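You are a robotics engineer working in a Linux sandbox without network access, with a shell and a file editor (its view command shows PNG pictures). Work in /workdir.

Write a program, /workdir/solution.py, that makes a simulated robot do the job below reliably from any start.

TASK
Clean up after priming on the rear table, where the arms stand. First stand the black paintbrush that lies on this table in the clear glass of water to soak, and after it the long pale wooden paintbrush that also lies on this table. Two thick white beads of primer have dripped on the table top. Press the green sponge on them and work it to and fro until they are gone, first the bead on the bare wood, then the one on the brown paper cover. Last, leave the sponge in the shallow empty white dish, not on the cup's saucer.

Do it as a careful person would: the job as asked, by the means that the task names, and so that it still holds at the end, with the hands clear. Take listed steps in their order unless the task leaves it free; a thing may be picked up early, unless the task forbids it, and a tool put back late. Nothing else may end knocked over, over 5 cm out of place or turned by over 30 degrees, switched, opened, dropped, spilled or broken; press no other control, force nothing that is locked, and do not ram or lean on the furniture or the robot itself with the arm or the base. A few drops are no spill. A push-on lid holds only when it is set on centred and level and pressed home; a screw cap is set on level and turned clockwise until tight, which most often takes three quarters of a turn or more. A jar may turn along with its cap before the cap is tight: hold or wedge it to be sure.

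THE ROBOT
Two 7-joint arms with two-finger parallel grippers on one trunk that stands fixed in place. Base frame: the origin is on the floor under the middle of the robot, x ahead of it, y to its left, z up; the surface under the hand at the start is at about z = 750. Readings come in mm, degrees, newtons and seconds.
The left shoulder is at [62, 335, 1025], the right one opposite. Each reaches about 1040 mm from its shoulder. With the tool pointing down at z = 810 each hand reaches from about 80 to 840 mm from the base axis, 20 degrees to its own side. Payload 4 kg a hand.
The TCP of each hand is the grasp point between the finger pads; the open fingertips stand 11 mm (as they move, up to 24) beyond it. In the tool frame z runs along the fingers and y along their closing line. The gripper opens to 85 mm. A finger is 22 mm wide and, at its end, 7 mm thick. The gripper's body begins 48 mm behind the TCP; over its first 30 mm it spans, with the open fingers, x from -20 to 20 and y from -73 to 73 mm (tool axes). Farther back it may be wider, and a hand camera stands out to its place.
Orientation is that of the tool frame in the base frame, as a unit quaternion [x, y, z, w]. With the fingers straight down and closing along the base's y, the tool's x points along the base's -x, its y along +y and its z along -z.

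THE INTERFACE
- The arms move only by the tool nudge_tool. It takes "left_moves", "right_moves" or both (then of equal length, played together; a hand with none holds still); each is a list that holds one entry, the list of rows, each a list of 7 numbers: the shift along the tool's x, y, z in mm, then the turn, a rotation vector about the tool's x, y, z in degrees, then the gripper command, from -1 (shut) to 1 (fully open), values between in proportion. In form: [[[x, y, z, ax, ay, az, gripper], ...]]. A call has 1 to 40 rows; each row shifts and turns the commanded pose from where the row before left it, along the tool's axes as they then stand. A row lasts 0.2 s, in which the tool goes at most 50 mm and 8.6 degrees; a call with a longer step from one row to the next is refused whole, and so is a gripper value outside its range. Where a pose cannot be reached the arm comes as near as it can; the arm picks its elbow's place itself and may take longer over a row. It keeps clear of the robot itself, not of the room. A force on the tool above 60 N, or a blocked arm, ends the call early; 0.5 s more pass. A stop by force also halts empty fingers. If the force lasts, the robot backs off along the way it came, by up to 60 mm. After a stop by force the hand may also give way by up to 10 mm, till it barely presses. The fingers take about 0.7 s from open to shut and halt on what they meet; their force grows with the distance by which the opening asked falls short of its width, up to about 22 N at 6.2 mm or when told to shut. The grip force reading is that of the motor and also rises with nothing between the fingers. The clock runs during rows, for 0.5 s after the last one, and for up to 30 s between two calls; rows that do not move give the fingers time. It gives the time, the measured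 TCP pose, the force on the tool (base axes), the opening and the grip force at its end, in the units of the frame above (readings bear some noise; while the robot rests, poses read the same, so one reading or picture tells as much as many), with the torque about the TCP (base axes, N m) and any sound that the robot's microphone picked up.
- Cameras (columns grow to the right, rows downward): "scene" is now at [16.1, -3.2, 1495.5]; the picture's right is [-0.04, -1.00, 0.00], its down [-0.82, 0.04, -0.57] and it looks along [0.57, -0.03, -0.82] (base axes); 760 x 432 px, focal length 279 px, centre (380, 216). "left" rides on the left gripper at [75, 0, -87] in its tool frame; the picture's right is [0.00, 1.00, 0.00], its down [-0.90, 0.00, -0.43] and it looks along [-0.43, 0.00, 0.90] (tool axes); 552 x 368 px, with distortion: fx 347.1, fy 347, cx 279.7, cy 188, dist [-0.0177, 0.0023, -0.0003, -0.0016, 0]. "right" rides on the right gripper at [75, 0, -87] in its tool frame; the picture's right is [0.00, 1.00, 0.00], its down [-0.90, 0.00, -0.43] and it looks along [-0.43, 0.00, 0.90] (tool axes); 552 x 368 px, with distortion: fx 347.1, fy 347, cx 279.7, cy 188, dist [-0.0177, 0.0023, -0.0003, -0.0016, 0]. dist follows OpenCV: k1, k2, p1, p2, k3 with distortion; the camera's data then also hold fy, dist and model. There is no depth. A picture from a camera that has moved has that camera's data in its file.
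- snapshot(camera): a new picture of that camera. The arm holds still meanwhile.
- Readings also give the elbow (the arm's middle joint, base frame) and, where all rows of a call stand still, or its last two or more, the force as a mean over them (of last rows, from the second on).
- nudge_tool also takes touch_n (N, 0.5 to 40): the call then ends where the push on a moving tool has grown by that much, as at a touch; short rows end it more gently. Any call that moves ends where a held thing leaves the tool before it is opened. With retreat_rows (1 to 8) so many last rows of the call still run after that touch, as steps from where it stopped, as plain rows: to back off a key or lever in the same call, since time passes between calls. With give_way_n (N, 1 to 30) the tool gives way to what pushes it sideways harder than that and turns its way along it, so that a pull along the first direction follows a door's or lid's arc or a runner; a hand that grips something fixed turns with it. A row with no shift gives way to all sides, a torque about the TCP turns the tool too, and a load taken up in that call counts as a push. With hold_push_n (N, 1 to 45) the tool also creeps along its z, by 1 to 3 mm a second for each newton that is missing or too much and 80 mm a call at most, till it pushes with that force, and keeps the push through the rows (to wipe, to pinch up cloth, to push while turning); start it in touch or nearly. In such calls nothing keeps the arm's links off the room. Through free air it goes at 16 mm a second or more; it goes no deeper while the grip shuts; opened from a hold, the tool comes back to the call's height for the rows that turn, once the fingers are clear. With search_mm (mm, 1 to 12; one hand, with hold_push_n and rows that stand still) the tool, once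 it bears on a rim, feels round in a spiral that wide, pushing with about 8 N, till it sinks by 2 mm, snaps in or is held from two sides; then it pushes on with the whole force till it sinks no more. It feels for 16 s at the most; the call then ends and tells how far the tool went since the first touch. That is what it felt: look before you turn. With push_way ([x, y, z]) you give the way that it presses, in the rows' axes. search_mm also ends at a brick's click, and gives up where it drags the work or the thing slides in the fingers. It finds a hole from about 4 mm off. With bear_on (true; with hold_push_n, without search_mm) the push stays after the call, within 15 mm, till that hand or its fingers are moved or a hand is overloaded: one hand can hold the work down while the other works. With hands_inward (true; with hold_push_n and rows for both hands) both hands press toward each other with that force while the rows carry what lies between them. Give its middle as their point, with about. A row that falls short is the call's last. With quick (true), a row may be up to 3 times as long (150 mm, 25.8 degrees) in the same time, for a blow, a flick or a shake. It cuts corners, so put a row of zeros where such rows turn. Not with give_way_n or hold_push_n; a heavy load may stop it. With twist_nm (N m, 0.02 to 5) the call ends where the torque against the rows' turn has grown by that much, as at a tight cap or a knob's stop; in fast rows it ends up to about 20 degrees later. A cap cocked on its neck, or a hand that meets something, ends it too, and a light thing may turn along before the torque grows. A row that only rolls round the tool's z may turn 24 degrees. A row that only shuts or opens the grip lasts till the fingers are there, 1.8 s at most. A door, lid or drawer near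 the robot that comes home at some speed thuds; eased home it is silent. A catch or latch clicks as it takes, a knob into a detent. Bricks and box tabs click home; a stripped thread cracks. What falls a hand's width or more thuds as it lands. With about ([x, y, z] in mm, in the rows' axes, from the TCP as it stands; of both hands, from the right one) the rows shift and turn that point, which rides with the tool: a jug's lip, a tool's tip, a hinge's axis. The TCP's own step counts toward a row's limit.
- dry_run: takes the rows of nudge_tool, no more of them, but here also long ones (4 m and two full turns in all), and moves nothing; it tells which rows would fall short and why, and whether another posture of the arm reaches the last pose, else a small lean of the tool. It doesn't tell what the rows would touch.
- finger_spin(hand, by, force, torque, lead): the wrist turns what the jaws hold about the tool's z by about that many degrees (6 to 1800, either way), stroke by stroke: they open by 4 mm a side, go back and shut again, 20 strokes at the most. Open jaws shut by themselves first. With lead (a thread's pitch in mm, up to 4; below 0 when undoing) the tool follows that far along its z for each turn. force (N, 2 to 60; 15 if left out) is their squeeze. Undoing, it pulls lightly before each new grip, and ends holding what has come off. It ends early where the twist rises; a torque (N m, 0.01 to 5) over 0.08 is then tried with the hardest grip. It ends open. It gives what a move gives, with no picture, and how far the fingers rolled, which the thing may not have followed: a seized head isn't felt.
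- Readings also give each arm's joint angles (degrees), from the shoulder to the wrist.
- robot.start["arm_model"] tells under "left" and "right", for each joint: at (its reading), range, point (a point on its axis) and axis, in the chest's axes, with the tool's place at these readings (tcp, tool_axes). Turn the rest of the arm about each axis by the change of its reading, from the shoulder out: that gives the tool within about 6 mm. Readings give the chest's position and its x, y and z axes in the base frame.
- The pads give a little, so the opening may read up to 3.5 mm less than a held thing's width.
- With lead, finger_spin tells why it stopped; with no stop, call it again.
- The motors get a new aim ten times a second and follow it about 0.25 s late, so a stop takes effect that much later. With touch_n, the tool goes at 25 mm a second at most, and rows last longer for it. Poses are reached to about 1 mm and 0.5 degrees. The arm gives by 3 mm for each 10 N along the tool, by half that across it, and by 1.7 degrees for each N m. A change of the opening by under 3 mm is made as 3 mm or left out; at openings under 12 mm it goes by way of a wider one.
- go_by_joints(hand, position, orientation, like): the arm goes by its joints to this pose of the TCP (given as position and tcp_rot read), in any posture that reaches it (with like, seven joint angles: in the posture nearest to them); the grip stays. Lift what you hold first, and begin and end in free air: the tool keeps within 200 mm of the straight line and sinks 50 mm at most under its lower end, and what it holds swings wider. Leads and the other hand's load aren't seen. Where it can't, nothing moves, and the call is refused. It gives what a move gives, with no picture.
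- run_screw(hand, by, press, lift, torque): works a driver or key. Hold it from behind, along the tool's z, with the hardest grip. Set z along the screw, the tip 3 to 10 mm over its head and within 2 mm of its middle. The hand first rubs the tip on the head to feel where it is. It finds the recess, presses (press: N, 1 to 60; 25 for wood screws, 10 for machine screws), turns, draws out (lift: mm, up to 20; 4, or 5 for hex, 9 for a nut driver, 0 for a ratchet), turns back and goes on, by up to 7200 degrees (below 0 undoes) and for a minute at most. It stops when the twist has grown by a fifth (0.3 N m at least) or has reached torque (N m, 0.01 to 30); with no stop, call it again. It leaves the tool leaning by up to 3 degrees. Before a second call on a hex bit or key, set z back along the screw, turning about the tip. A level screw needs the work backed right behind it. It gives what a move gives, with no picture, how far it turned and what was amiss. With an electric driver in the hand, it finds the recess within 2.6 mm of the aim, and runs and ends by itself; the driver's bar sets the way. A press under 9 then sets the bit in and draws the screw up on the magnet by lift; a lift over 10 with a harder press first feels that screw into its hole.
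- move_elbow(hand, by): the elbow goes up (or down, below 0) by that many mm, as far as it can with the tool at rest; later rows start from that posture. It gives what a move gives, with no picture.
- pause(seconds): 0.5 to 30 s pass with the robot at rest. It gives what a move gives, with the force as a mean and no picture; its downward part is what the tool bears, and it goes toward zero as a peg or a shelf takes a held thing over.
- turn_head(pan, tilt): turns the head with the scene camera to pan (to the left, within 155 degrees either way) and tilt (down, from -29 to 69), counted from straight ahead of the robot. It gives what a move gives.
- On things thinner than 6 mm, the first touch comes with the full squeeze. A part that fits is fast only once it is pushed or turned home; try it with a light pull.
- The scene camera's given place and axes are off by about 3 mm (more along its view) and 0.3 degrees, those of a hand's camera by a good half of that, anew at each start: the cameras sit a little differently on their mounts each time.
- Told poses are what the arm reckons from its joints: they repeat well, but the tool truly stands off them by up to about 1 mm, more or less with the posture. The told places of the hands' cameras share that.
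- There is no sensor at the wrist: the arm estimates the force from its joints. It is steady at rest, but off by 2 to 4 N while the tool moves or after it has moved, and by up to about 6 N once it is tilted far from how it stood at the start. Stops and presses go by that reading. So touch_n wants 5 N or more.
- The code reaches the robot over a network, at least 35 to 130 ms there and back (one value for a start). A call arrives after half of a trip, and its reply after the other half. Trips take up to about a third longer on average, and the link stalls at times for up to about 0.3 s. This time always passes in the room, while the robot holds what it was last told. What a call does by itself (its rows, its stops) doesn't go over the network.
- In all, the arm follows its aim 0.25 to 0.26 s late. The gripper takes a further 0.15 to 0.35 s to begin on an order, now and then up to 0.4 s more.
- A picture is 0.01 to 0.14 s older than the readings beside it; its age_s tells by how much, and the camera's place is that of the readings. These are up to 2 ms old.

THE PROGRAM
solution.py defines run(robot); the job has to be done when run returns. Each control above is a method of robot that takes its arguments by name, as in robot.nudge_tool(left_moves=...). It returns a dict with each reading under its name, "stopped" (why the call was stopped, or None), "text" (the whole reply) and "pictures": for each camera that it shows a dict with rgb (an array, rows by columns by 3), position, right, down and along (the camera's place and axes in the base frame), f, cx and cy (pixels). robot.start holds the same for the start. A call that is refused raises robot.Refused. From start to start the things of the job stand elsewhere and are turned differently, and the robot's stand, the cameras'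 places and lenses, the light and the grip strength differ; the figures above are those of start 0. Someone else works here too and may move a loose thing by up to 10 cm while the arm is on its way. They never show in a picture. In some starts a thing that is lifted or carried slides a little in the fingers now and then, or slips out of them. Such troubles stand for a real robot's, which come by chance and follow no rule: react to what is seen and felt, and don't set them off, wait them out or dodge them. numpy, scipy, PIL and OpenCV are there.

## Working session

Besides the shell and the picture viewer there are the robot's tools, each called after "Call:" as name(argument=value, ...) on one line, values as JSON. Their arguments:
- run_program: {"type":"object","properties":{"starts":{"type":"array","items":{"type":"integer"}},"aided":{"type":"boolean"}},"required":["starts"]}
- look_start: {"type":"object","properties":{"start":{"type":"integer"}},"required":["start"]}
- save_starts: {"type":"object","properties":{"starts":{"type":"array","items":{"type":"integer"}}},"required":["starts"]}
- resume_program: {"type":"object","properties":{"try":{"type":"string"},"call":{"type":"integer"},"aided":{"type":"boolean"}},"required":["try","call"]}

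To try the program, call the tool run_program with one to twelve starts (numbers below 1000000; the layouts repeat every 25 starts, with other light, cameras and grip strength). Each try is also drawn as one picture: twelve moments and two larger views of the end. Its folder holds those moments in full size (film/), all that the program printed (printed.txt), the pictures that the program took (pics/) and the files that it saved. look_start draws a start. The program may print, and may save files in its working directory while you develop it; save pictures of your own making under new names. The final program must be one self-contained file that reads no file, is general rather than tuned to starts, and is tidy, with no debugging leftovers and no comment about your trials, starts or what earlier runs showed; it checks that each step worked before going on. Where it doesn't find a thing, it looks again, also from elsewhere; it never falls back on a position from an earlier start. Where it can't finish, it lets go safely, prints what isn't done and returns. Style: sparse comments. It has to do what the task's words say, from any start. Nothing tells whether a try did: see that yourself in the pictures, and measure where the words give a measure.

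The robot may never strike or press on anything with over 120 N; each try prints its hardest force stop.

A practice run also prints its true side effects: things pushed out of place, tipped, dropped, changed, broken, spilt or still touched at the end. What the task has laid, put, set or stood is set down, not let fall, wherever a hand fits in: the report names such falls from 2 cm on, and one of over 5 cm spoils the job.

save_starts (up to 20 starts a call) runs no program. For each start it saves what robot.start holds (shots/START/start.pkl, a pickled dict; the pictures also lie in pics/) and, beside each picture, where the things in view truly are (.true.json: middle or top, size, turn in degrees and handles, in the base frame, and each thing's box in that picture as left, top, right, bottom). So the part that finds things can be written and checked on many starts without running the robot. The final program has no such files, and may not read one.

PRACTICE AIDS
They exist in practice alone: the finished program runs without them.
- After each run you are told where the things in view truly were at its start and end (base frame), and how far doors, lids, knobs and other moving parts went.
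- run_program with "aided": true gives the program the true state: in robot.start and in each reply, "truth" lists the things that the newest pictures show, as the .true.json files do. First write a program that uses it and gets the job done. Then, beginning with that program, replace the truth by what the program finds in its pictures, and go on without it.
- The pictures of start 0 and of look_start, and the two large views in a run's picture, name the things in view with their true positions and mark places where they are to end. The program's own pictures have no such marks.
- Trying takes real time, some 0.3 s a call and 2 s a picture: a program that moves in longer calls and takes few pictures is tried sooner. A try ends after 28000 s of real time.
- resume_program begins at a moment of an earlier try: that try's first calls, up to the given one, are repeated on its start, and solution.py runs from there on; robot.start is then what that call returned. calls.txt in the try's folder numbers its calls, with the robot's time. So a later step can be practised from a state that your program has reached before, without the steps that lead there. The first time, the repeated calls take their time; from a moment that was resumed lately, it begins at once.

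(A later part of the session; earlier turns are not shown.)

```bash
cd /workdir && cat dev/c_view.py dev/c_find.py
```

```text
# ---------------------------------------------------------------- pictures

class View:
    """One picture in log colours; what is hidden reads as nan."""

    def __init__(self, picture):
        self.eye = np.array(picture["position"], float)
        self.axes = np.array([picture["right"], picture["down"], picture["along"]], float)
        self.f = np.array([picture["f"], picture.get("fy", picture["f"])])
        self.centre = np.array([picture["cx"], picture["cy"]]) - 0.5
        self.dist = picture.get("dist", np.zeros(5))
        self.image = np.log(picture["rgb"].astype(np.float32) + 8)

    def hide(self, shapes):
        mask = np.zeros(self.image.shape[:2], np.uint8)
        for corners in shapes:
            cv2.fillConvexPoly(mask, cv2.convexHull(self.project(corners).astype(np.int32)), 1)
        self.image[mask > 0] = np.nan

    def hide_balls(self, balls, margin=0.0):
        balls = balls[(balls[:, :3] - self.eye) @ self.axes[2] > balls[:, 3] + 10]
        facing = frame(self.axes[0] + 0.1 * self.axes[1], balls[:, :3] - self.eye)
        rings = heading(np.arange(0, 360, 30)) @ flip(facing)
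        self.hide(balls[:, None, :3] + (balls[:, None, 3:] + margin) * rings)

    def hide_fingers(self, opening):
        w, tip = opening / 2 - 2, finger_reach(opening) + 3
        parts = [((w, w + 11), (tip, tip - 42)), ((w, w + 20), (tip - 22, tip - 48)),
                 ((w, w + 42), (tip - 44, -50)), ((0, 75), (-46, -60))]
        boxes = [grid((-14, 14), side * np.array(y), z).T for y, z in parts for side in (1, -1)]
        self.hide(self.eye + (np.array(boxes) - CAMERA_AT) @ CAMERA_AXES.T @ self.axes)

    def hide_sponge(self):
        """Hides what is green, and tells its share of the picture."""
        green = is_green(cv2.blur(self.image, (3, 3))).astype(np.uint8)
        green = cv2.morphologyEx(green, cv2.MORPH_OPEN, np.ones((7, 7)))
        self.image[cv2.dilate(green, np.ones((9, 9))) > 0] = np.nan
        return green.mean()

    def project(self, points):
        local = (points - self.eye) @ self.axes.T
        x, y = np.moveaxis(np.clip(local[..., :2] / np.maximum(local[..., 2:], 1), -3, 3), -1, 0)
        k1, k2, p1, p2, _ = self.dist
        r2 = x * x + y * y
        gain = 1 + k1 * r2 + k2 * r2 * r2
        bent = [x * gain + 2 * p1 * x * y + p2 * (r2 + 2 * x * x), y * gain + 2 * p2 * x * y + p1 * (r2 + 2 * y * y)]
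        return np.stack(bent, -1) * self.f + self.centre

    def grain(self, point):
        """Size of a pixel at that point."""
        return (point - self.eye) @ self.axes[2] / self.f[0]

    def sample(self, points):
        pixels = self.project(points).astype(np.float32).reshape(-1, points.shape[-2], 2)
        colours = cv2.remap(self.image, pixels, None, cv2.INTER_LINEAR, borderValue=(np.nan,) * 3)
        return colours.reshape(points.shape)

    def plan(self, middle, half, step):
        """Points of a level square around middle, and their colours."""
        ticks = np.arange(-half, half + step / 2, step)
        points = middle + np.stack(np.meshgrid(ticks, ticks, [0], indexing="ij"), -1)[:, :, 0]
        return points, self.sample(points)

# ---------------------------------------------------------------- finding things

# A brush's axis runs from its bristles to its handle; its outline is the half width along that axis.
Brush = namedtuple("Brush", "name length outline dark")
BLACK = Brush("black brush", 217.0, ([0, 25, 45, 58, 95, 217], [7.8, 7.8, 4.7, 4.7, 5.5, 3.3]), True)
PALE = Brush("pale brush", 272.0, ([0, 28, 42, 64, 110, 272], [8.7, 8.3, 5.0, 5.2, 6.6, 3.6]), False)
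Find = namedtuple("Find", "score at axis")
Fit = namedtuple("Fit", "score tip axis")


def brightness(colours):
    return colours.mean(-1)


def whiteness(colours):
    return colours[..., 2] - (colours[..., 0] + colours[..., 1]) / 2


def is_green(colours):
    return colours[..., 1] - colours[..., 0] > 0.1


def surround(values, size):
    """Running median, with the unseen parts filled in."""
    middle = np.nanmedian(values) if np.isfinite(values).any() else 0.0
    coded = np.clip((np.nan_to_num(values, nan=middle) - middle) * 80 + 128, 0, 255).astype(np.uint8)
    return (cv2.medianBlur(coded, int(size) | 1) - 128.0) / 80 + middle


def peaks(values, spacing, count):
    values = np.nan_to_num(values, nan=-9).astype(np.float32)
    top = np.argwhere((values >= cv2.dilate(values, np.ones((spacing, spacing)))) & (values > 0))
    return top[np.argsort(-values[tuple(top.T)])[:count]]


def in_reach(points):
    return (np.hypot(points[..., 0] - 60, np.abs(points[..., 1]) - 330) < 930) & (points[..., 0] > 140)


def climb(score, start, spans, rounds=4):
    """Best values of a few parameters, on grids that close in."""
    best, spans = np.array(start, float), np.array(spans, float)
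    for _ in range(rounds):
        trials = best + grid(*[np.linspace(-span, span, 7) for span in spans]).T
        scores = score(*trials.T)
        best, spans = trials[np.argmax(scores)], spans / 2.2
    return scores.max(), best


def brush_score(view, brush, tip, axis, lying=True, first=2.0, unseen=0.25):
    """How well brushes with these tips and axes fit the picture, up to 1."""
    tip, axis = np.broadcast_arrays(np.atleast_2d(tip), np.atleast_2d(axis))
    along = np.concatenate([np.arange(first, brush.length - 12, 6), brush.length + np.array([-8, -3, 3, 8]), [-3, -8]])
    spine = tip[:, None] + along[:, None] * axis[:, None]
    across = unit(np.cross(axis[:, None], spine - view.eye))
    half = np.interp(along, *brush.outline)
    blur = np.clip(1.1 * view.grain(spine), 1.4, 3.5)
    inner, outer = np.maximum(half - blur, 0), half + blur
    if lying and not brush.dark:
        inner, outer = np.where(along > 64, 0.3 * half, 0.8 * inner), np.where(along > 64, half + 0.5 * blur, outer + 1)

    def sides(offset):
        return np.stack([view.sample(spine + sign * offset[..., None] * across) for sign in (1, -1)])

    on, off = sides(inner), sides(outer)
    weight = np.ones(len(along))
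    if brush.dark:
        fit = np.tanh(brightness(off - on) / (0.8 if lying else 0.4))
    elif lying:
        too_white = np.clip((whiteness(on - sides(outer + 9)).max(0) - 0.14) / 0.12, 0, 1)
        handle = np.tanh(brightness(on - off) / 0.12) - too_white
        fit = np.where(along > 64, handle, np.tanh(whiteness(on - off) / 0.22))
        weight[along < 64] = 2.2
    else:
        step = np.stack([on, sides(0.4 * half)]) - off
        edge = np.maximum(brightness(step), -whiteness(step) - 0.05).max(0)
        fit = np.tanh(np.maximum(edge - 0.7 * np.abs(brightness(sides(outer + 2 * blur) - off)), 0) / 0.1)
    fit = np.nan_to_num(np.maximum(0.75 * fit.min(0) + 0.25 * fit.max(0), -0.2), nan=unseen)
    beyond = (along < 0) | (along > brush.length)
    weight[beyond] *= -1
    weight[-2:] *= first < 10
    return np.where(beyond, np.maximum(fit, 0), fit) @ weight / weight[~beyond].sum()


def fit_lying(view, brush, middle, axis, spans, unseen=0.25):
    """The best fit of a lying brush within spans (along, across, turn) of a guess."""
    def pose(ahead, aside, turn):
        return middle + ahead[:, None] * axis + aside[:, None] * np.cross(UP, axis), apply(turned(UP, turn), axis)

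    def score(*values):
        at, way = pose(*values)
        return brush_score(view, brush, at - way * brush.length / 2, way, unseen=unseen)

    best, values = climb(score, [0, 0, 0], spans)
    return Find(best, *(v[0] for v in pose(*values[:, None])))


def fit_held(view, brush, tip, axis, pinch, hinge):
    """A brush in the fingers: it may have slid along itself or across the pads, or turned about their closing line."""
    def pose(slide, shift, turn):
        R = turned(hinge, turn)
        moved = tip - pinch + slide[:, None] * axis + shift[:, None] * np.cross(hinge, axis)
        return pinch + apply(R, moved), apply(R, axis)

    def score(*values):
        return brush_score(view, brush, *pose(*values), lying=False, first=20 if brush.dark else 66)

    kept, best = climb(score, [0, 0, 0], (4, 3, 1.5), 3)
    trials = grid(np.arange(-36, 37, 6), np.arange(-8, 9, 2), np.arange(-36, 37, 1.0))
    moved, other = climb(score, trials[:, np.argmax(score(*trials))], (5, 2, 1), 3)
    if moved > max(kept + 0.05, 0.4):
        kept, best = moved, other
    return Fit(kept, *(v[0] for v in pose(*best[:, None])))


def fit_standing(view, brush, glass):
    """A brush that leans on the rim of the glass with its tip on the bottom."""
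    def pose(azimuth, aside, foot):
        out, across = heading(azimuth), heading(azimuth + 90)
        tip = at_height(glass, GLASS_FLOOR + 1) - foot[:, None] * out + aside[:, None] * across
        lip = np.sqrt(31 ** 2 - np.minimum(np.abs(aside), 30) ** 2)
        return tip, unit((foot + lip)[:, None] * out + (GLASS_RIM - GLASS_FLOOR) * UP)

    def score(*values):
        return brush_score(view, brush, *pose(*values), lying=False, first=90)

    trials = grid(np.arange(0, 360, 3), np.arange(-18, 19, 3), (12, 20, 28))
    best, values = climb(score, trials[:, np.argmax(score(*trials))], (3, 3, 4), 3)
    return Fit(best, *(v[0] for v in pose(*values[:, None])))


def find_brushes(brush, view, middle, half):
    points, colours = view.plan(at_height(middle, TABLE + 5.5), half, 2.0)
    cue = -brightness(colours) if brush.dark else whiteness(colours)
    cue = np.nan_to_num(cue - surround(cue, 21))
    cue = cv2.GaussianBlur(cue, (0, 0), 2) - 0.8 * np.maximum(cv2.GaussianBlur(cue, (0, 0), 9), 0)
    seeds = points[tuple(peaks(np.where(in_reach(points), cue, 0), 15, 60).T)]
    if not len(seeds):
        return []
    axes = heading(np.arange(0, 360, 2.0))
    scores = np.array([brush_score(view, brush, seed - 35 * axes, axes, unseen=0) for seed in seeds])
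    finds = []
    for i in np.argsort(-scores.max(1))[:6]:
        axis = axes[np.argmax(scores[i])]
        rough = fit_lying(view, brush, seeds[i] + (brush.length / 2 - 35) * axis, axis, (20, 6, 3))
        ahead, way = grid(np.arange(-120, 121, 4), (1, -1))
        middles, ways = rough.at + ahead[:, None] * rough.axis, way[:, None] * rough.axis
        k = np.argmax(brush_score(view, brush, middles - ways * brush.length / 2, ways))
        finds.append(fit_lying(view, brush, middles[k], ways[k], (6, 2, 1.5)))
    return finds


def find_rings(view, middle, half, radius, width, cue, count=3):
    """Circles of this radius about which cue(inside, on, outside) holds all round."""
    def scan(middle, half, step):
        pad = int((radius + 3 * width) / step) + 2
        points, colours = view.plan(middle, (int(half / step) + pad) * step, step)
        n = len(points) - 2 * pad
        total, seen = np.zeros((2, n, n))
        for way in heading(np.arange(0, 360, 10.0))[:, :2]:
            corners = [pad + np.round(way * r / step).astype(int) for r in (radius - width, radius, radius + width)]
            value = cue(*(colours[i:i + n, j:j + n] for i, j in corners))
            total += np.nan_to_num(np.clip(value, -0.3, 1))
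            seen += np.isfinite(value)
        return points[pad:-pad, pad:-pad], total / (0.5 * np.maximum(seen, 18) + 18)

    points, score = scan(middle, half, 1.7)
    finds = []
    for i, j in peaks(np.where(in_reach(points), score, 0), 21, count):
        near, fine = scan(points[i, j], 7, 0.5)
        share = np.maximum(fine - 0.93 * fine.max(), 0) + 1e-9
        finds.append(Find(fine.max(), np.average(near.reshape(-1, 3), 0, share.ravel()), heading(0.0)))
    return finds


def find_glasses(view, middle, half):
    def dark_rim(inside, on, outside):
        return np.tanh(np.minimum(brightness(inside - on), brightness(outside - on)) / 0.25)
    return find_rings(view, at_height(middle, GLASS_RIM - 1), half, GLASS_RADIUS, 4.0, dark_rim)


def find_dishes(view, middle, half):
    def white_edge(inside, _, outside):
        return np.tanh(whiteness(inside - outside) / 0.4)
    return find_rings(view, at_height(middle, DISH_RIM), half, DISH_RADIUS, 3.5, white_edge)


def find_rolls(view, middle, half):
    def white_top(core, paper, outside):
        return np.tanh(np.minimum(brightness(paper - core) / 0.6, (paper - outside)[..., 2] / 0.2))
    return find_rings(view, at_height(middle, ROLL_TOP), half, 36.0, 25.0, white_top)


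def blobs(mask, points, least, most):
    step = points[1, 0, 0] - points[0, 0, 0]
    mask = cv2.morphologyEx(mask.astype(np.uint8), cv2.MORPH_OPEN, np.ones((3, 3)))
    count, labels, stats, _ = cv2.connectedComponentsWithStats(mask)
    for i in range(1, count):
        if least < stats[i, 4] * step ** 2 < most and in_reach(points[labels == i].mean(0)):
            yield labels == i, stats[i, 4] * step ** 2


def ring_round(mask, inner, outer):
    distance = cv2.distanceTransform((~mask).astype(np.uint8), cv2.DIST_L2, 3)
    return (distance > inner) & (distance <= outer)


def find_sponges(view, middle, half, base=TABLE):
    """Green boxes; the outline seen is that of the top face together with the bottom face."""
    top = base + SPONGE_SIZE[2]
    points, colours = view.plan(at_height(middle, top), half, 1.0)
    ways, finds = heading(np.arange(0, 360, 10.0)), []
    shrink = (view.eye[2] - top) / (view.eye[2] - base - 2)
    for mask, area in blobs(is_green(colours), points, 2200, 14000):
        extent = (points[mask] @ ways.T).max(0) + 0.5
        centre = points[mask].mean(0)

        def fit(x, y, turn):
            length, width = np.abs(heading(turn) @ ways.T), np.abs(heading(turn + 90) @ ways.T)
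            face = np.stack([x, y], -1) @ ways[:, :2].T + 7
            face += (SPONGE_SIZE[0] / 2 - 7) * length + (SPONGE_SIZE[1] / 2 - 7) * width
            foot = ways @ view.eye * (1 - shrink) + shrink * face
            return -np.abs(np.maximum(face, foot) - extent).mean(-1)

        misfit, (x, y, turn) = max((climb(fit, [*centre[:2], turn], (18, 18, 30), 6) for turn in (0, 60, 120)),
                                   key=lambda result: result[0])
        whole = np.isfinite(colours[ring_round(mask, 0, 4), 0]).mean()
        finds.append(Find(whole ** 2 / (1 - misfit / 4), np.array([x, y, base]), heading(turn)))
    return finds


def find_beads(view, middle, half):
    points, colours = view.plan(at_height(middle, TABLE + 1), half, 1.5)
    white = whiteness(colours)
    blue = colours[..., 2]
    mask = (white - surround(white, 91) > 0.14) & (blue - surround(blue, 91) > 0.2)
    finds = []
    for blob, area in blobs(mask, points, 900, 3800):
        ring = ring_round(blob, 3, 9)
        contrast = np.nanmedian(white[blob]) - white[ring]
        lighter = np.median(blue[blob]) - blue[ring]
        spread, axes = np.linalg.eigh(np.cov(points[blob][:, :2].T))
        solid = area / (4 * np.pi * np.sqrt(spread.prod()))
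        score = ((contrast > 0.12) & (lighter > 0.2)).mean() * min(1, solid / 0.93) ** 4
        score *= np.exp(-np.log(area / 1900) ** 2) * min(1, 1.7 * np.sqrt(spread[0] / spread[1]))
        finds.append(Find(score, at_height(points[blob].mean(0), TABLE), at_height(axes[:, 1], 0)))
    return finds


def white_marks(view, middle):
    """Points of the table round middle, which of them are whiter than the surface about them, and which are seen."""
    points, colours = view.plan(at_height(middle, TABLE), 110, 0.8)
    colours = cv2.GaussianBlur(colours, (0, 0), 1.0)
    white, blue = whiteness(colours), colours[..., 2]
    thick = (white - surround(white, 161) > 0.2) & (blue - surround(blue, 161) > -0.25)
    faint = (white - surround(white, 41) > 0.07) & (blue - surround(blue, 41) > 0.1)
    return points, thick | faint, np.isfinite(white)


def off_plain(view, points):
    """Where the surface differs in hue from that about it: film, tape and the table's edge."""
    colours = cv2.GaussianBlur(view.sample(points), (0, 0), 1.5)
    return np.abs(whiteness(colours) - surround(whiteness(colours), 161)) > 0.09


def yellowness(view, middle):
    """Of the table round a point; bare wood has more of it than brown paper."""
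    ring = view.sample(middle + np.array([38, 46, 54])[:, None, None] * heading(np.arange(0, 360, 10)))
    yellow = (ring[..., 1] - ring[..., 2])[np.isfinite(ring[..., 0])]
    return np.median(yellow) if len(yellow) else np.nan


def clutter(view, points):
    """Roughly, how much lies on the table at each point: 0 where it is bare, up to 1, as beyond its edges."""
    places, colours = view.plan(np.array([600, -100, TABLE]), 750, 3.0)
    light = brightness(colours)
    busy = np.nan_to_num((np.nanmedian(light[150:300, 170:380]) - light) / 0.25 - 1.4, nan=0.3)
    for cue, size, scale in ((whiteness(colours), 15, 0.12), (whiteness(colours), 91, 0.25), (light, 15, 0.3)):
        busy = np.maximum(busy, np.nan_to_num(np.abs(cue - surround(cue, size)) / scale - 0.4))
    busy = np.minimum(3 * cv2.GaussianBlur(np.clip(busy, 0, 1), (0, 0), 3), 1)
    index = np.clip(np.round((points - places[0, 0])[..., :2] / 3).astype(int), 0, len(busy) - 1)
    return busy[index[..., 0], index[..., 1]]


# How each thing is found, the score that makes it sure, its half length and width, and the distance to look from.
Thing = namedtuple("Thing", "name find sure half distance")
GLASS = Thing("glass", find_glasses, 0.45, (45, 45), 380)
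DISH = Thing("dish", find_dishes, 0.5, (58, 58), 360)
SPONGE = Thing("sponge", find_sponges, 0.35, (55, 42), 300)
BEAD = Thing("bead of primer", find_beads, 0.7, (45, 45), 290)
LYING = {brush.name: Thing(brush.name, partial(find_brushes, brush), 0.62, (brush.length / 2 + 12, 20), 320)
         for brush in (BLACK, PALE)}


def strongest(finds):
    return max(finds, key=lambda find: find.score, default=Find(0.0, np.zeros(3), heading(0.0)))


def extremes(thing, find):
    ahead, aside = thing.half[0] * find.axis, thing.half[1] * np.cross(UP, find.axis)
    return find.at + np.array([0 * ahead, ahead, -ahead, aside, -aside])
```

```bash
cd /workdir && cat dev/d_body.py dev/e_plan.py
```

```text
# ---------------------------------------------------------------- moving

Routes = namedtuple("Routes", "cost P R Q goal")
WAY_STEPS = 16


class Body:
    """The robot's arms, and what they have to keep clear of."""

    def __init__(self, robot):
        self.robot = robot
        self.now = robot.start
        self.arms = {hand: Arm(robot.start, hand) for hand in HANDS}
        self.opening = {hand: 85.0 for hand in HANDS}
        self.load = {hand: NO_BALLS for hand in HANDS}
        self.claimed = {hand: NO_BALLS for hand in HANDS}
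        self.posts = {"mast": (np.zeros(3), 60.0, 1600.0)}
        self.rods = {}

    def pose(self, hand):
        return np.array(self.now[hand + "_position"]), Rotation.from_quat(self.now[hand + "_tcp_rot"]).as_matrix()

    def joints(self, hand):
        return np.array(self.now[hand + "_joint angles"])

    def width(self, hand):
        return self.now[hand + "_opening"]

    def balls(self, hand, q=None):
        centres, radii = self.arms[hand].balls(self.joints(hand) if q is None else q, self.width(hand))
        return np.vstack([np.column_stack([centres, radii]), [*(self.arms[hand].shoulder - 90 * UP), 60]])

    def room_of(self, hand):
        """Balls of an arm, of what it holds and of the room that it is about to need."""
        p, R = self.pose(hand)
        load = self.load[hand][::2]
        return np.vstack([self.balls(hand), np.column_stack([p + load[:, :3] @ R.T, load[:, 3]]), self.claimed[hand]])

    def gap(self, centres, radii):
        gaps = [gap_to_post(centres, radii, *post) for post in self.posts.values()]
        return np.min(gaps + [gap_to_balls(centres, radii, balls) for balls in self.rods.values()], 0)

    def rate(self, hand, P, R, q=None, opening=None, load=None, close=None):
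        """Cost of each path, and its postures. From the step close on, fingers and load may come up to the work."""
        arm = self.arms[hand]
        Q, miss = arm.track(self.joints(hand) if q is None else q, P, R)
        cost = np.where(miss < 1.5, arm.strain(Q), np.inf)
        live = np.flatnonzero(miss < 1.5)
        if not len(live):
            return cost, Q
        steps = np.arange(P.shape[1])
        excused = 1e3 * (steps >= (close or len(steps)))
        centres, radii = arm.balls(Q[live], opening or max(self.width(hand), self.opening[hand]))
        height = centres[..., 2] - radii - TABLE
        other = self.room_of(OTHER[hand])
        checks = [(self.gap(centres, radii), 4, 45),
                  (gap_to_balls(centres, radii, other), 35, 90),
                  (height[..., 6:].min(-1), 32, 66),
                  (height.min(-1) + excused, 64, 85)]
        load = self.load[hand] if load is None else load
        if len(load):
            centres, radii = P[live, :, None] + load[:, :3] @ flip(R[live]), load[:, 3]
            checks += [(self.gap(centres, radii) + excused, 8, 25),
                       (gap_to_balls(centres, radii, other), 35, 70),
                       ((centres[..., 2] - radii).min(-1) - TABLE + excused, 64, 85)]
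        for gap, least, ample in checks:
            # A path may begin closer than is allowed, if it gets no worse.
            least = np.where(steps < WAY_STEPS // 4, np.minimum(least, gap[:, :1] - 2), least)
            cost[live] += np.where((gap < least).any(1), np.inf, 3 * np.clip(1 - gap.min(1) / ample, 0, 1) ** 2)
        return cost, Q

    def rows(self, hand, P, R):
        p, rot = self.pose(hand)
        P, R = np.vstack([p, P]), np.concatenate([rot[None], R])
        shifts = apply(flip(R[:-1]), np.diff(P, axis=0))
        turns = np.degrees(rotvec(flip(R[:-1]) @ R[1:]))
        return np.column_stack([shifts, turns, np.full(len(shifts), self.opening[hand] / 42.5 - 1)])

    def best(self, hand, routes):
        """Index of the cheapest route that the robot agrees it can follow, or None."""
        for i in cheapest(routes.cost, 12):
            try:
                reply = self.robot.dry_run(**{hand + "_moves": [self.rows(hand, routes.P[i], routes.R[i]).tolist()]})
            except self.robot.Refused:
                continue
            if "short" not in reply["text"]:
                return i
        return None

    def send(self, hand, rows, **options):
        """Plays rows; tells whether they were stopped."""
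        for part in np.array_split(rows, -(-len(rows) // 40)):
            try:
                self.now = self.robot.nudge_tool(**{hand + "_moves": [part.tolist()]}, **options)
            except self.robot.Refused as refusal:
                raise Trouble(f"a move was refused: {refusal}") from None
            if self.now["stopped"]:
                if "left the tool" in self.now["stopped"]:
                    raise Trouble("it slipped out of the fingers")
                return True
        return False

    def follow(self, hand, P, R, pace=1.0):
        """Goes through the poses, easing in and out; tells whether it was stopped."""
        p, rot = self.pose(hand)
        P, R = np.vstack([p, P]), np.concatenate([rot[None], R])
        turns = rotvec(flip(R[:-1]) @ R[1:])
        effort = np.maximum(np.linalg.norm(np.diff(P, axis=0), axis=1) / 44, np.linalg.norm(turns, axis=1) / 0.13)
        clock = np.concatenate([[0], np.cumsum(effort / pace + 1e-6)])
        n = int(clock[-1]) + 3
        speed = np.minimum(np.minimum(np.arange(1, n + 1), np.arange(n, 0, -1)), 2)
        t = np.cumsum(speed) / speed.sum() * clock[-1]
        k = np.clip(np.searchsorted(clock, t) - 1, 0, len(effort) - 1)
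        share = ((t - clock[k]) / np.diff(clock)[k])[:, None]
        P, R = P[k] + share * (P[k + 1] - P[k]), R[k] @ Rotation.from_rotvec(share * turns[k]).as_matrix()
        return self.send(hand, self.rows(hand, P, R))

    def go(self, hand, P, R, pace=1.0):
        """Follows a path to its end."""
        if self.follow(hand, P, R, pace):
            raise Trouble(f"the {hand} arm was stopped: {self.now['stopped']}")
        p, rot = self.pose(hand)
        if np.linalg.norm(p - P[-1]) > 12 or np.linalg.norm(rotvec(rot.T @ R[-1])) > 0.08:
            raise Trouble(f"the {hand} arm fell short of its goal")

    def move(self, hand, points, R=None, pace=1.0):
        P = np.atleast_2d(points)
        self.go(hand, P, np.tile(self.pose(hand)[1] if R is None else R, (len(P), 1, 1)), pace)

    def feel(self, hand, goal, force=5.0, step=1.0):
        """Creeps toward goal until a touch; gives the distance that is left."""
        p, R = self.pose(hand)
        n = max(1, round(np.linalg.norm(goal - p) / step))
        self.send(hand, self.rows(hand, np.linspace(p, goal, n + 1)[1:], np.tile(R, (n, 1, 1))), touch_n=force)
        return np.linalg.norm(goal - self.pose(hand)[0])

    def fingers(self, hand, opening):
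        self.opening[hand] = opening
        self.send(hand, np.tile([0, 0, 0, 0, 0, 0, opening / 42.5 - 1], (3, 1)))

    def routes(self, hand, stops, R, price, few, opening=None, arches=(0, 90)):
        """Ways to the first stop of a few goals, and on through their other stops, which are close to the work."""
        goal, long_way, arch = grid(few, (0, 1), arches)
        goal, stops = goal.astype(int), stops.reshape(len(R), -1, 3)
        onward = stops[goal, 1:], np.repeat(R[goal, None], stops.shape[1] - 1, 1)
        P, RR = joined(sweep(*self.pose(hand), stops[goal, 0], R[goal], WAY_STEPS, long_way > 0, arch), onward)
        cost, Q = self.rate(hand, P, RR, opening=opening, close=WAY_STEPS)
        return Routes(cost + arch / 300 + price[goal], P, RR, Q, goal)

    def travel(self, hand, stops, R, price, opening=None):
        """Goes to the first stop of the best goal and gives its index, or None if none can be reached."""
        order = cheapest(price, 160)
        for few, arches in ((order[:30], (0, 90)), (order[30:], (0, 90)), (order[:30], (170, 250))):
            if len(few):
                routes = self.routes(hand, stops, R, price, few, opening, arches)
                i = self.best(hand, routes)
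                if i is not None:
                    self.opening[hand] = opening or self.opening[hand]
                    self.go(hand, routes.P[i, :WAY_STEPS], routes.R[i, :WAY_STEPS], 0.8 if len(self.load[hand]) else 1)
                    return routes.goal[i]
        return None

    def back_off(self, hand, distance):
        p, R = self.pose(hand)
        self.follow(hand, (p - distance * R[:, 2])[None], R[None], 0.4)

    def park(self, hand):
        """Takes the hand out to its own side, high and clear of the head camera's view."""
        spot = np.array([270, 660 * SIDE[hand], 1160])
        if np.linalg.norm(self.pose(hand)[0] - spot) < 10:
            return
        R = frame(heading(SIDE[hand] * np.arange(-30, 151, 30)), -UP)
        if self.travel(hand, np.tile(spot, (len(R), 1)), R, np.abs(np.arange(-90, 91, 30)) / 90, 85) is None:
            self.unwind(hand, spot, R[3])

    def unwind(self, hand, p, R):
        """Rises, then goes by the joints to a pose, in an ordinary posture."""
        here, rot = self.pose(hand)
        if here[2] < 1100:
            way = UP + 0.3 * unit(level(self.arms[hand].shoulder - here))
            self.follow(hand, (here + (1100 - here[2]) * way)[None], rot[None])
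        try:
            self.now = self.robot.go_by_joints(hand=hand, position=p.tolist(), like=[-60, 20, -10, 80, 5, 80, 0],
                                               orientation=Rotation.from_matrix(R).as_quat().tolist())
        except self.robot.Refused as refusal:
            raise Trouble(f"the {hand} arm found no way back: {refusal}") from None

    def aim(self, hand, points, distance, slants, avoid=(), facing=None):
        """Brings the hand's camera to see the points, past its load, from elsewhere than the eyes to avoid and if
        it can from along facing; tells whether it got there."""
        target, loaded = (points.min(0) + points.max(0)) / 2, len(self.load[hand]) > 0
        trials = grid(slants, range(0, 360, 30), range(0, 360, 30), (1, 1.25), (-0.55, 0.55) if loaded else (0,))
        slant, azimuth, roll, far, aside = trials[:, (trials[0] > 0) | (trials[1] == 0)]
        back = apply(turned(heading(azimuth), slant), UP)
        sight = np.column_stack([aside, np.full(len(aside), -0.13), np.ones(len(aside))]) @ CAMERA_AXES
        R = frame(heading(roll), -back) @ flip(frame([1, 0, 0], sight))
        eye = target + back * distance * far[:, None]
        p = eye - apply(R, CAMERA_AT)
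        x, y, z = np.moveaxis((points - eye[:, None]) @ R @ CAMERA_AXES.T, -1, 0)
        u, v = np.abs(x / z), y / z
        free = (u > 0.35) & (v < 0.2) if loaded else (v < 0.14) | (u < 0.3) & (v < 0.45)
        cost = (slant / 35) ** 2 + 2 * (far - 1) + 8 * (1 - (free & (u < 0.76) & (v > -0.49)).mean(1))
        cost += 0.4 * np.linalg.norm(rotvec(self.pose(hand)[1].T @ R), axis=1) + 2 * (1 + R[:, 2, 2])
        for balls, weight in [(self.room_of(OTHER[hand]), 10)] + [(balls, 4) for balls in self.rods.values()]:
            cost += weight * np.clip(1 - gap_to_lines(points, eye[:, None], balls) / 15, 0, 1).mean(1)
        for earlier in avoid:
            cost += 6 * np.clip(1 - np.linalg.norm(eye - earlier, axis=1) / (0.5 * distance), 0, 1)
        if facing is not None:
            cost += 5 * (1 - np.abs(back @ facing))
        cost[self.arms[hand].stretch(p, R) > 715] = np.inf
        return self.travel(hand, p, R, cost, None if loaded else 85) is not None


# ---------------------------------------------------------------- grasps and places

LIFT = 95.0
FIRM_ROLL = 10
SPONGE_GRIP = 38.0
GRIP_HEIGHT, WIPE_HEIGHT = 11.0, 5.0
OVER, INSIDE = 17, 20
STROKES = np.array([(1, 0), (-1, 0), (1, 0), (-1, 0), (-1, 1), (1, 1), (-1, 1), (1, 1), (1, -1), (-1, -1), (1, -1),
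                    (-1, -1), (-0.7, 1), (0, -1), (0.7, 1), (0.7, -1), (0, 0)]) * [24.0, 17.0]


def brush_balls(brush, tip, axis):
    along = np.linspace(7, brush.length - 4, 30)
    centres = tip[..., None, :] + along[:, None] * axis[..., None, :]
    radii = np.interp(along, *brush.outline) + 0.5
    return np.concatenate([centres, np.broadcast_to(radii[:, None], centres.shape[:-1] + (1,))], -1)


def sponge_balls(found):
    ahead, aside = grid((-28, 0, 28), (-14, 14))
    centres = found.at + ahead[:, None] * found.axis + aside[:, None] * np.cross(UP, found.axis) + 13 * UP
    return np.column_stack([centres, np.full(len(centres), 20.0)])


def down_to(p, hover):
    """Stops from p + hover down to p."""
    return p[:, None] + np.linspace(1, 0, 4)[:, None] * np.reshape(hover, (-1, 1, 3))


def brush_grasps(brush, found, most_roll):
    """Tool poses that pinch a lying brush with the fingertips at the table, and a price for each."""
    share, pitch, roll, way = grid((0.58, 0.66, 0.74), range(-24, 25, 12), range(-most_roll, most_roll + 1, 5), (1, -1))
    R = turned(found.axis, roll) @ turned(np.cross(UP, found.axis), pitch) @ frame(way[:, None] * found.axis, -UP)
    half = np.interp(share * brush.length, *brush.outline)
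    spot = at_height(found.at, TABLE) + (share[:, None] - 0.5) * brush.length * found.axis + half[:, None] * UP
    corner = 11 * np.abs(R[:, 2, 0]) + (half + 7) * np.abs(R[:, 2, 1])
    back = finger_reach(0) + (half - corner) / R[:, 2, 2]
    price = (pitch / 14) ** 2 + (roll / 6) ** 2 + np.abs(roll) / 10 + (share - 0.58) * 5
    return spot - back[:, None] * R[..., 2], R, price


def sponge_grasps(found):
    """Tool poses that take the sponge across its width, leaning so that the hand reaches far, and their prices."""
    pitch, way = grid((-15, -25, -5, 10), (1, -1))
    R = frame(way[:, None] * found.axis, -UP)
    R = turned(R[..., 1], pitch) @ R
    tips = found.at + (GRIP_HEIGHT + 11 * np.abs(R[:, 2, :1])) * UP
    return tips - finger_reach(SPONGE_GRIP) * R[..., 2], R, ((pitch + 15) / 8) ** 2


def brush_stands(body, brush, glass):
    """Ways to lean a brush in the glass: where its tip starts and ends, its axis, and a price for each."""
    azimuth, aside = grid(range(0, 360, 15), (0, -10, 10, -16, 16) if body.rods else (0,))
    out, across = heading(azimuth), heading(azimuth + 90)
    foot, lip = np.sqrt(21 ** 2 - aside ** 2), np.sqrt(28 ** 2 - aside ** 2)
    end = at_height(glass, GLASS_FLOOR + 4) - foot[:, None] * out + aside[:, None] * across
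    depth = GLASS_RIM - end[0, 2]
    axis = unit((foot + lip)[:, None] * out + depth * UP)
    begin = end + (foot[:, None] * out + depth * UP) * (depth + 32) / depth
    price = np.abs(aside) / 16
    for balls in body.rods.values():
        own = brush_balls(brush, np.linspace(begin, end, 9, axis=1), axis[:, None])
        price += np.clip(1 - gap_to_balls(own[..., :3], own[..., 3], balls).min(1) / 5, 0, None) * 1.5
    return begin, end, axis, price


def stand_routes(body, hand, brush, glass, shun, q, p, R, held, count):
    """Routes from the pose (p, R) for a brush that is held so in the tool frame, leaning away from the spots to
    shun. At step OVER it is over the glass and at INSIDE in it; then the hand draws back."""
    begin, end, lean, price = brush_stands(body, brush, glass)
    for spot in shun:
        price = price + 4 * np.clip(1 - apart(end + 200 * lean, spot) / 230, 0, 1)
    stand, spin = grid(range(len(end)), range(-105, 106, 15))
    stand = stand.astype(int)
    goal = turned(lean[stand], spin) @ frame(-UP, lean[stand]) @ frame(UP, held.axis).T
    over, down = begin[stand] - apply(goal, held.tip), end[stand] - apply(goal, held.tip)
    palm = hand_balls(45)
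    room = body.gap(down[:, None] + palm[:, :3] @ flip(goal), palm[:, 3])
    price = price[stand] + 1.2 * (spin / 90) ** 2
    rough = price + 3 * np.clip(1 - room / 45, 0, 1) ** 2 + 0.4 * np.linalg.norm(rotvec(R.T @ goal), axis=1)
    stretch = np.array([body.arms[hand].stretch(over, goal), body.arms[hand].stretch(down, goal)])
    rough += np.clip(stretch.max(0) - 690, 0, None) / 30 + np.clip(380 - stretch.min(0), 0, None) / 60
    rough[(stretch.max(0) > 731) | (room < 5) | (goal[:, 2, 2] > 0.1)] = np.inf
    if not np.isfinite(rough).any():
        return Routes(np.array([np.inf]), None, None, None, None)
    i, long_way, arch = grid(cheapest(rough, count), (0, 1), (15, 110))
    i = i.astype(int)
    P, RR = joined(sweep(p, R, over[i], goal[i], OVER + 1, long_way > 0, arch),
                   sweep(over[i], goal[i], down[i], goal[i], INSIDE - OVER),
                   sweep(down[i], goal[i], down[i] - 65 * goal[i, :, 2], goal[i], 2))
    cost, Q = body.rate(hand, P, RR, q, 35, brush_balls(brush, held.tip, held.axis), close=OVER + 1)
    return Routes(cost + price[i] + arch / 300, P, RR, Q, i)
```

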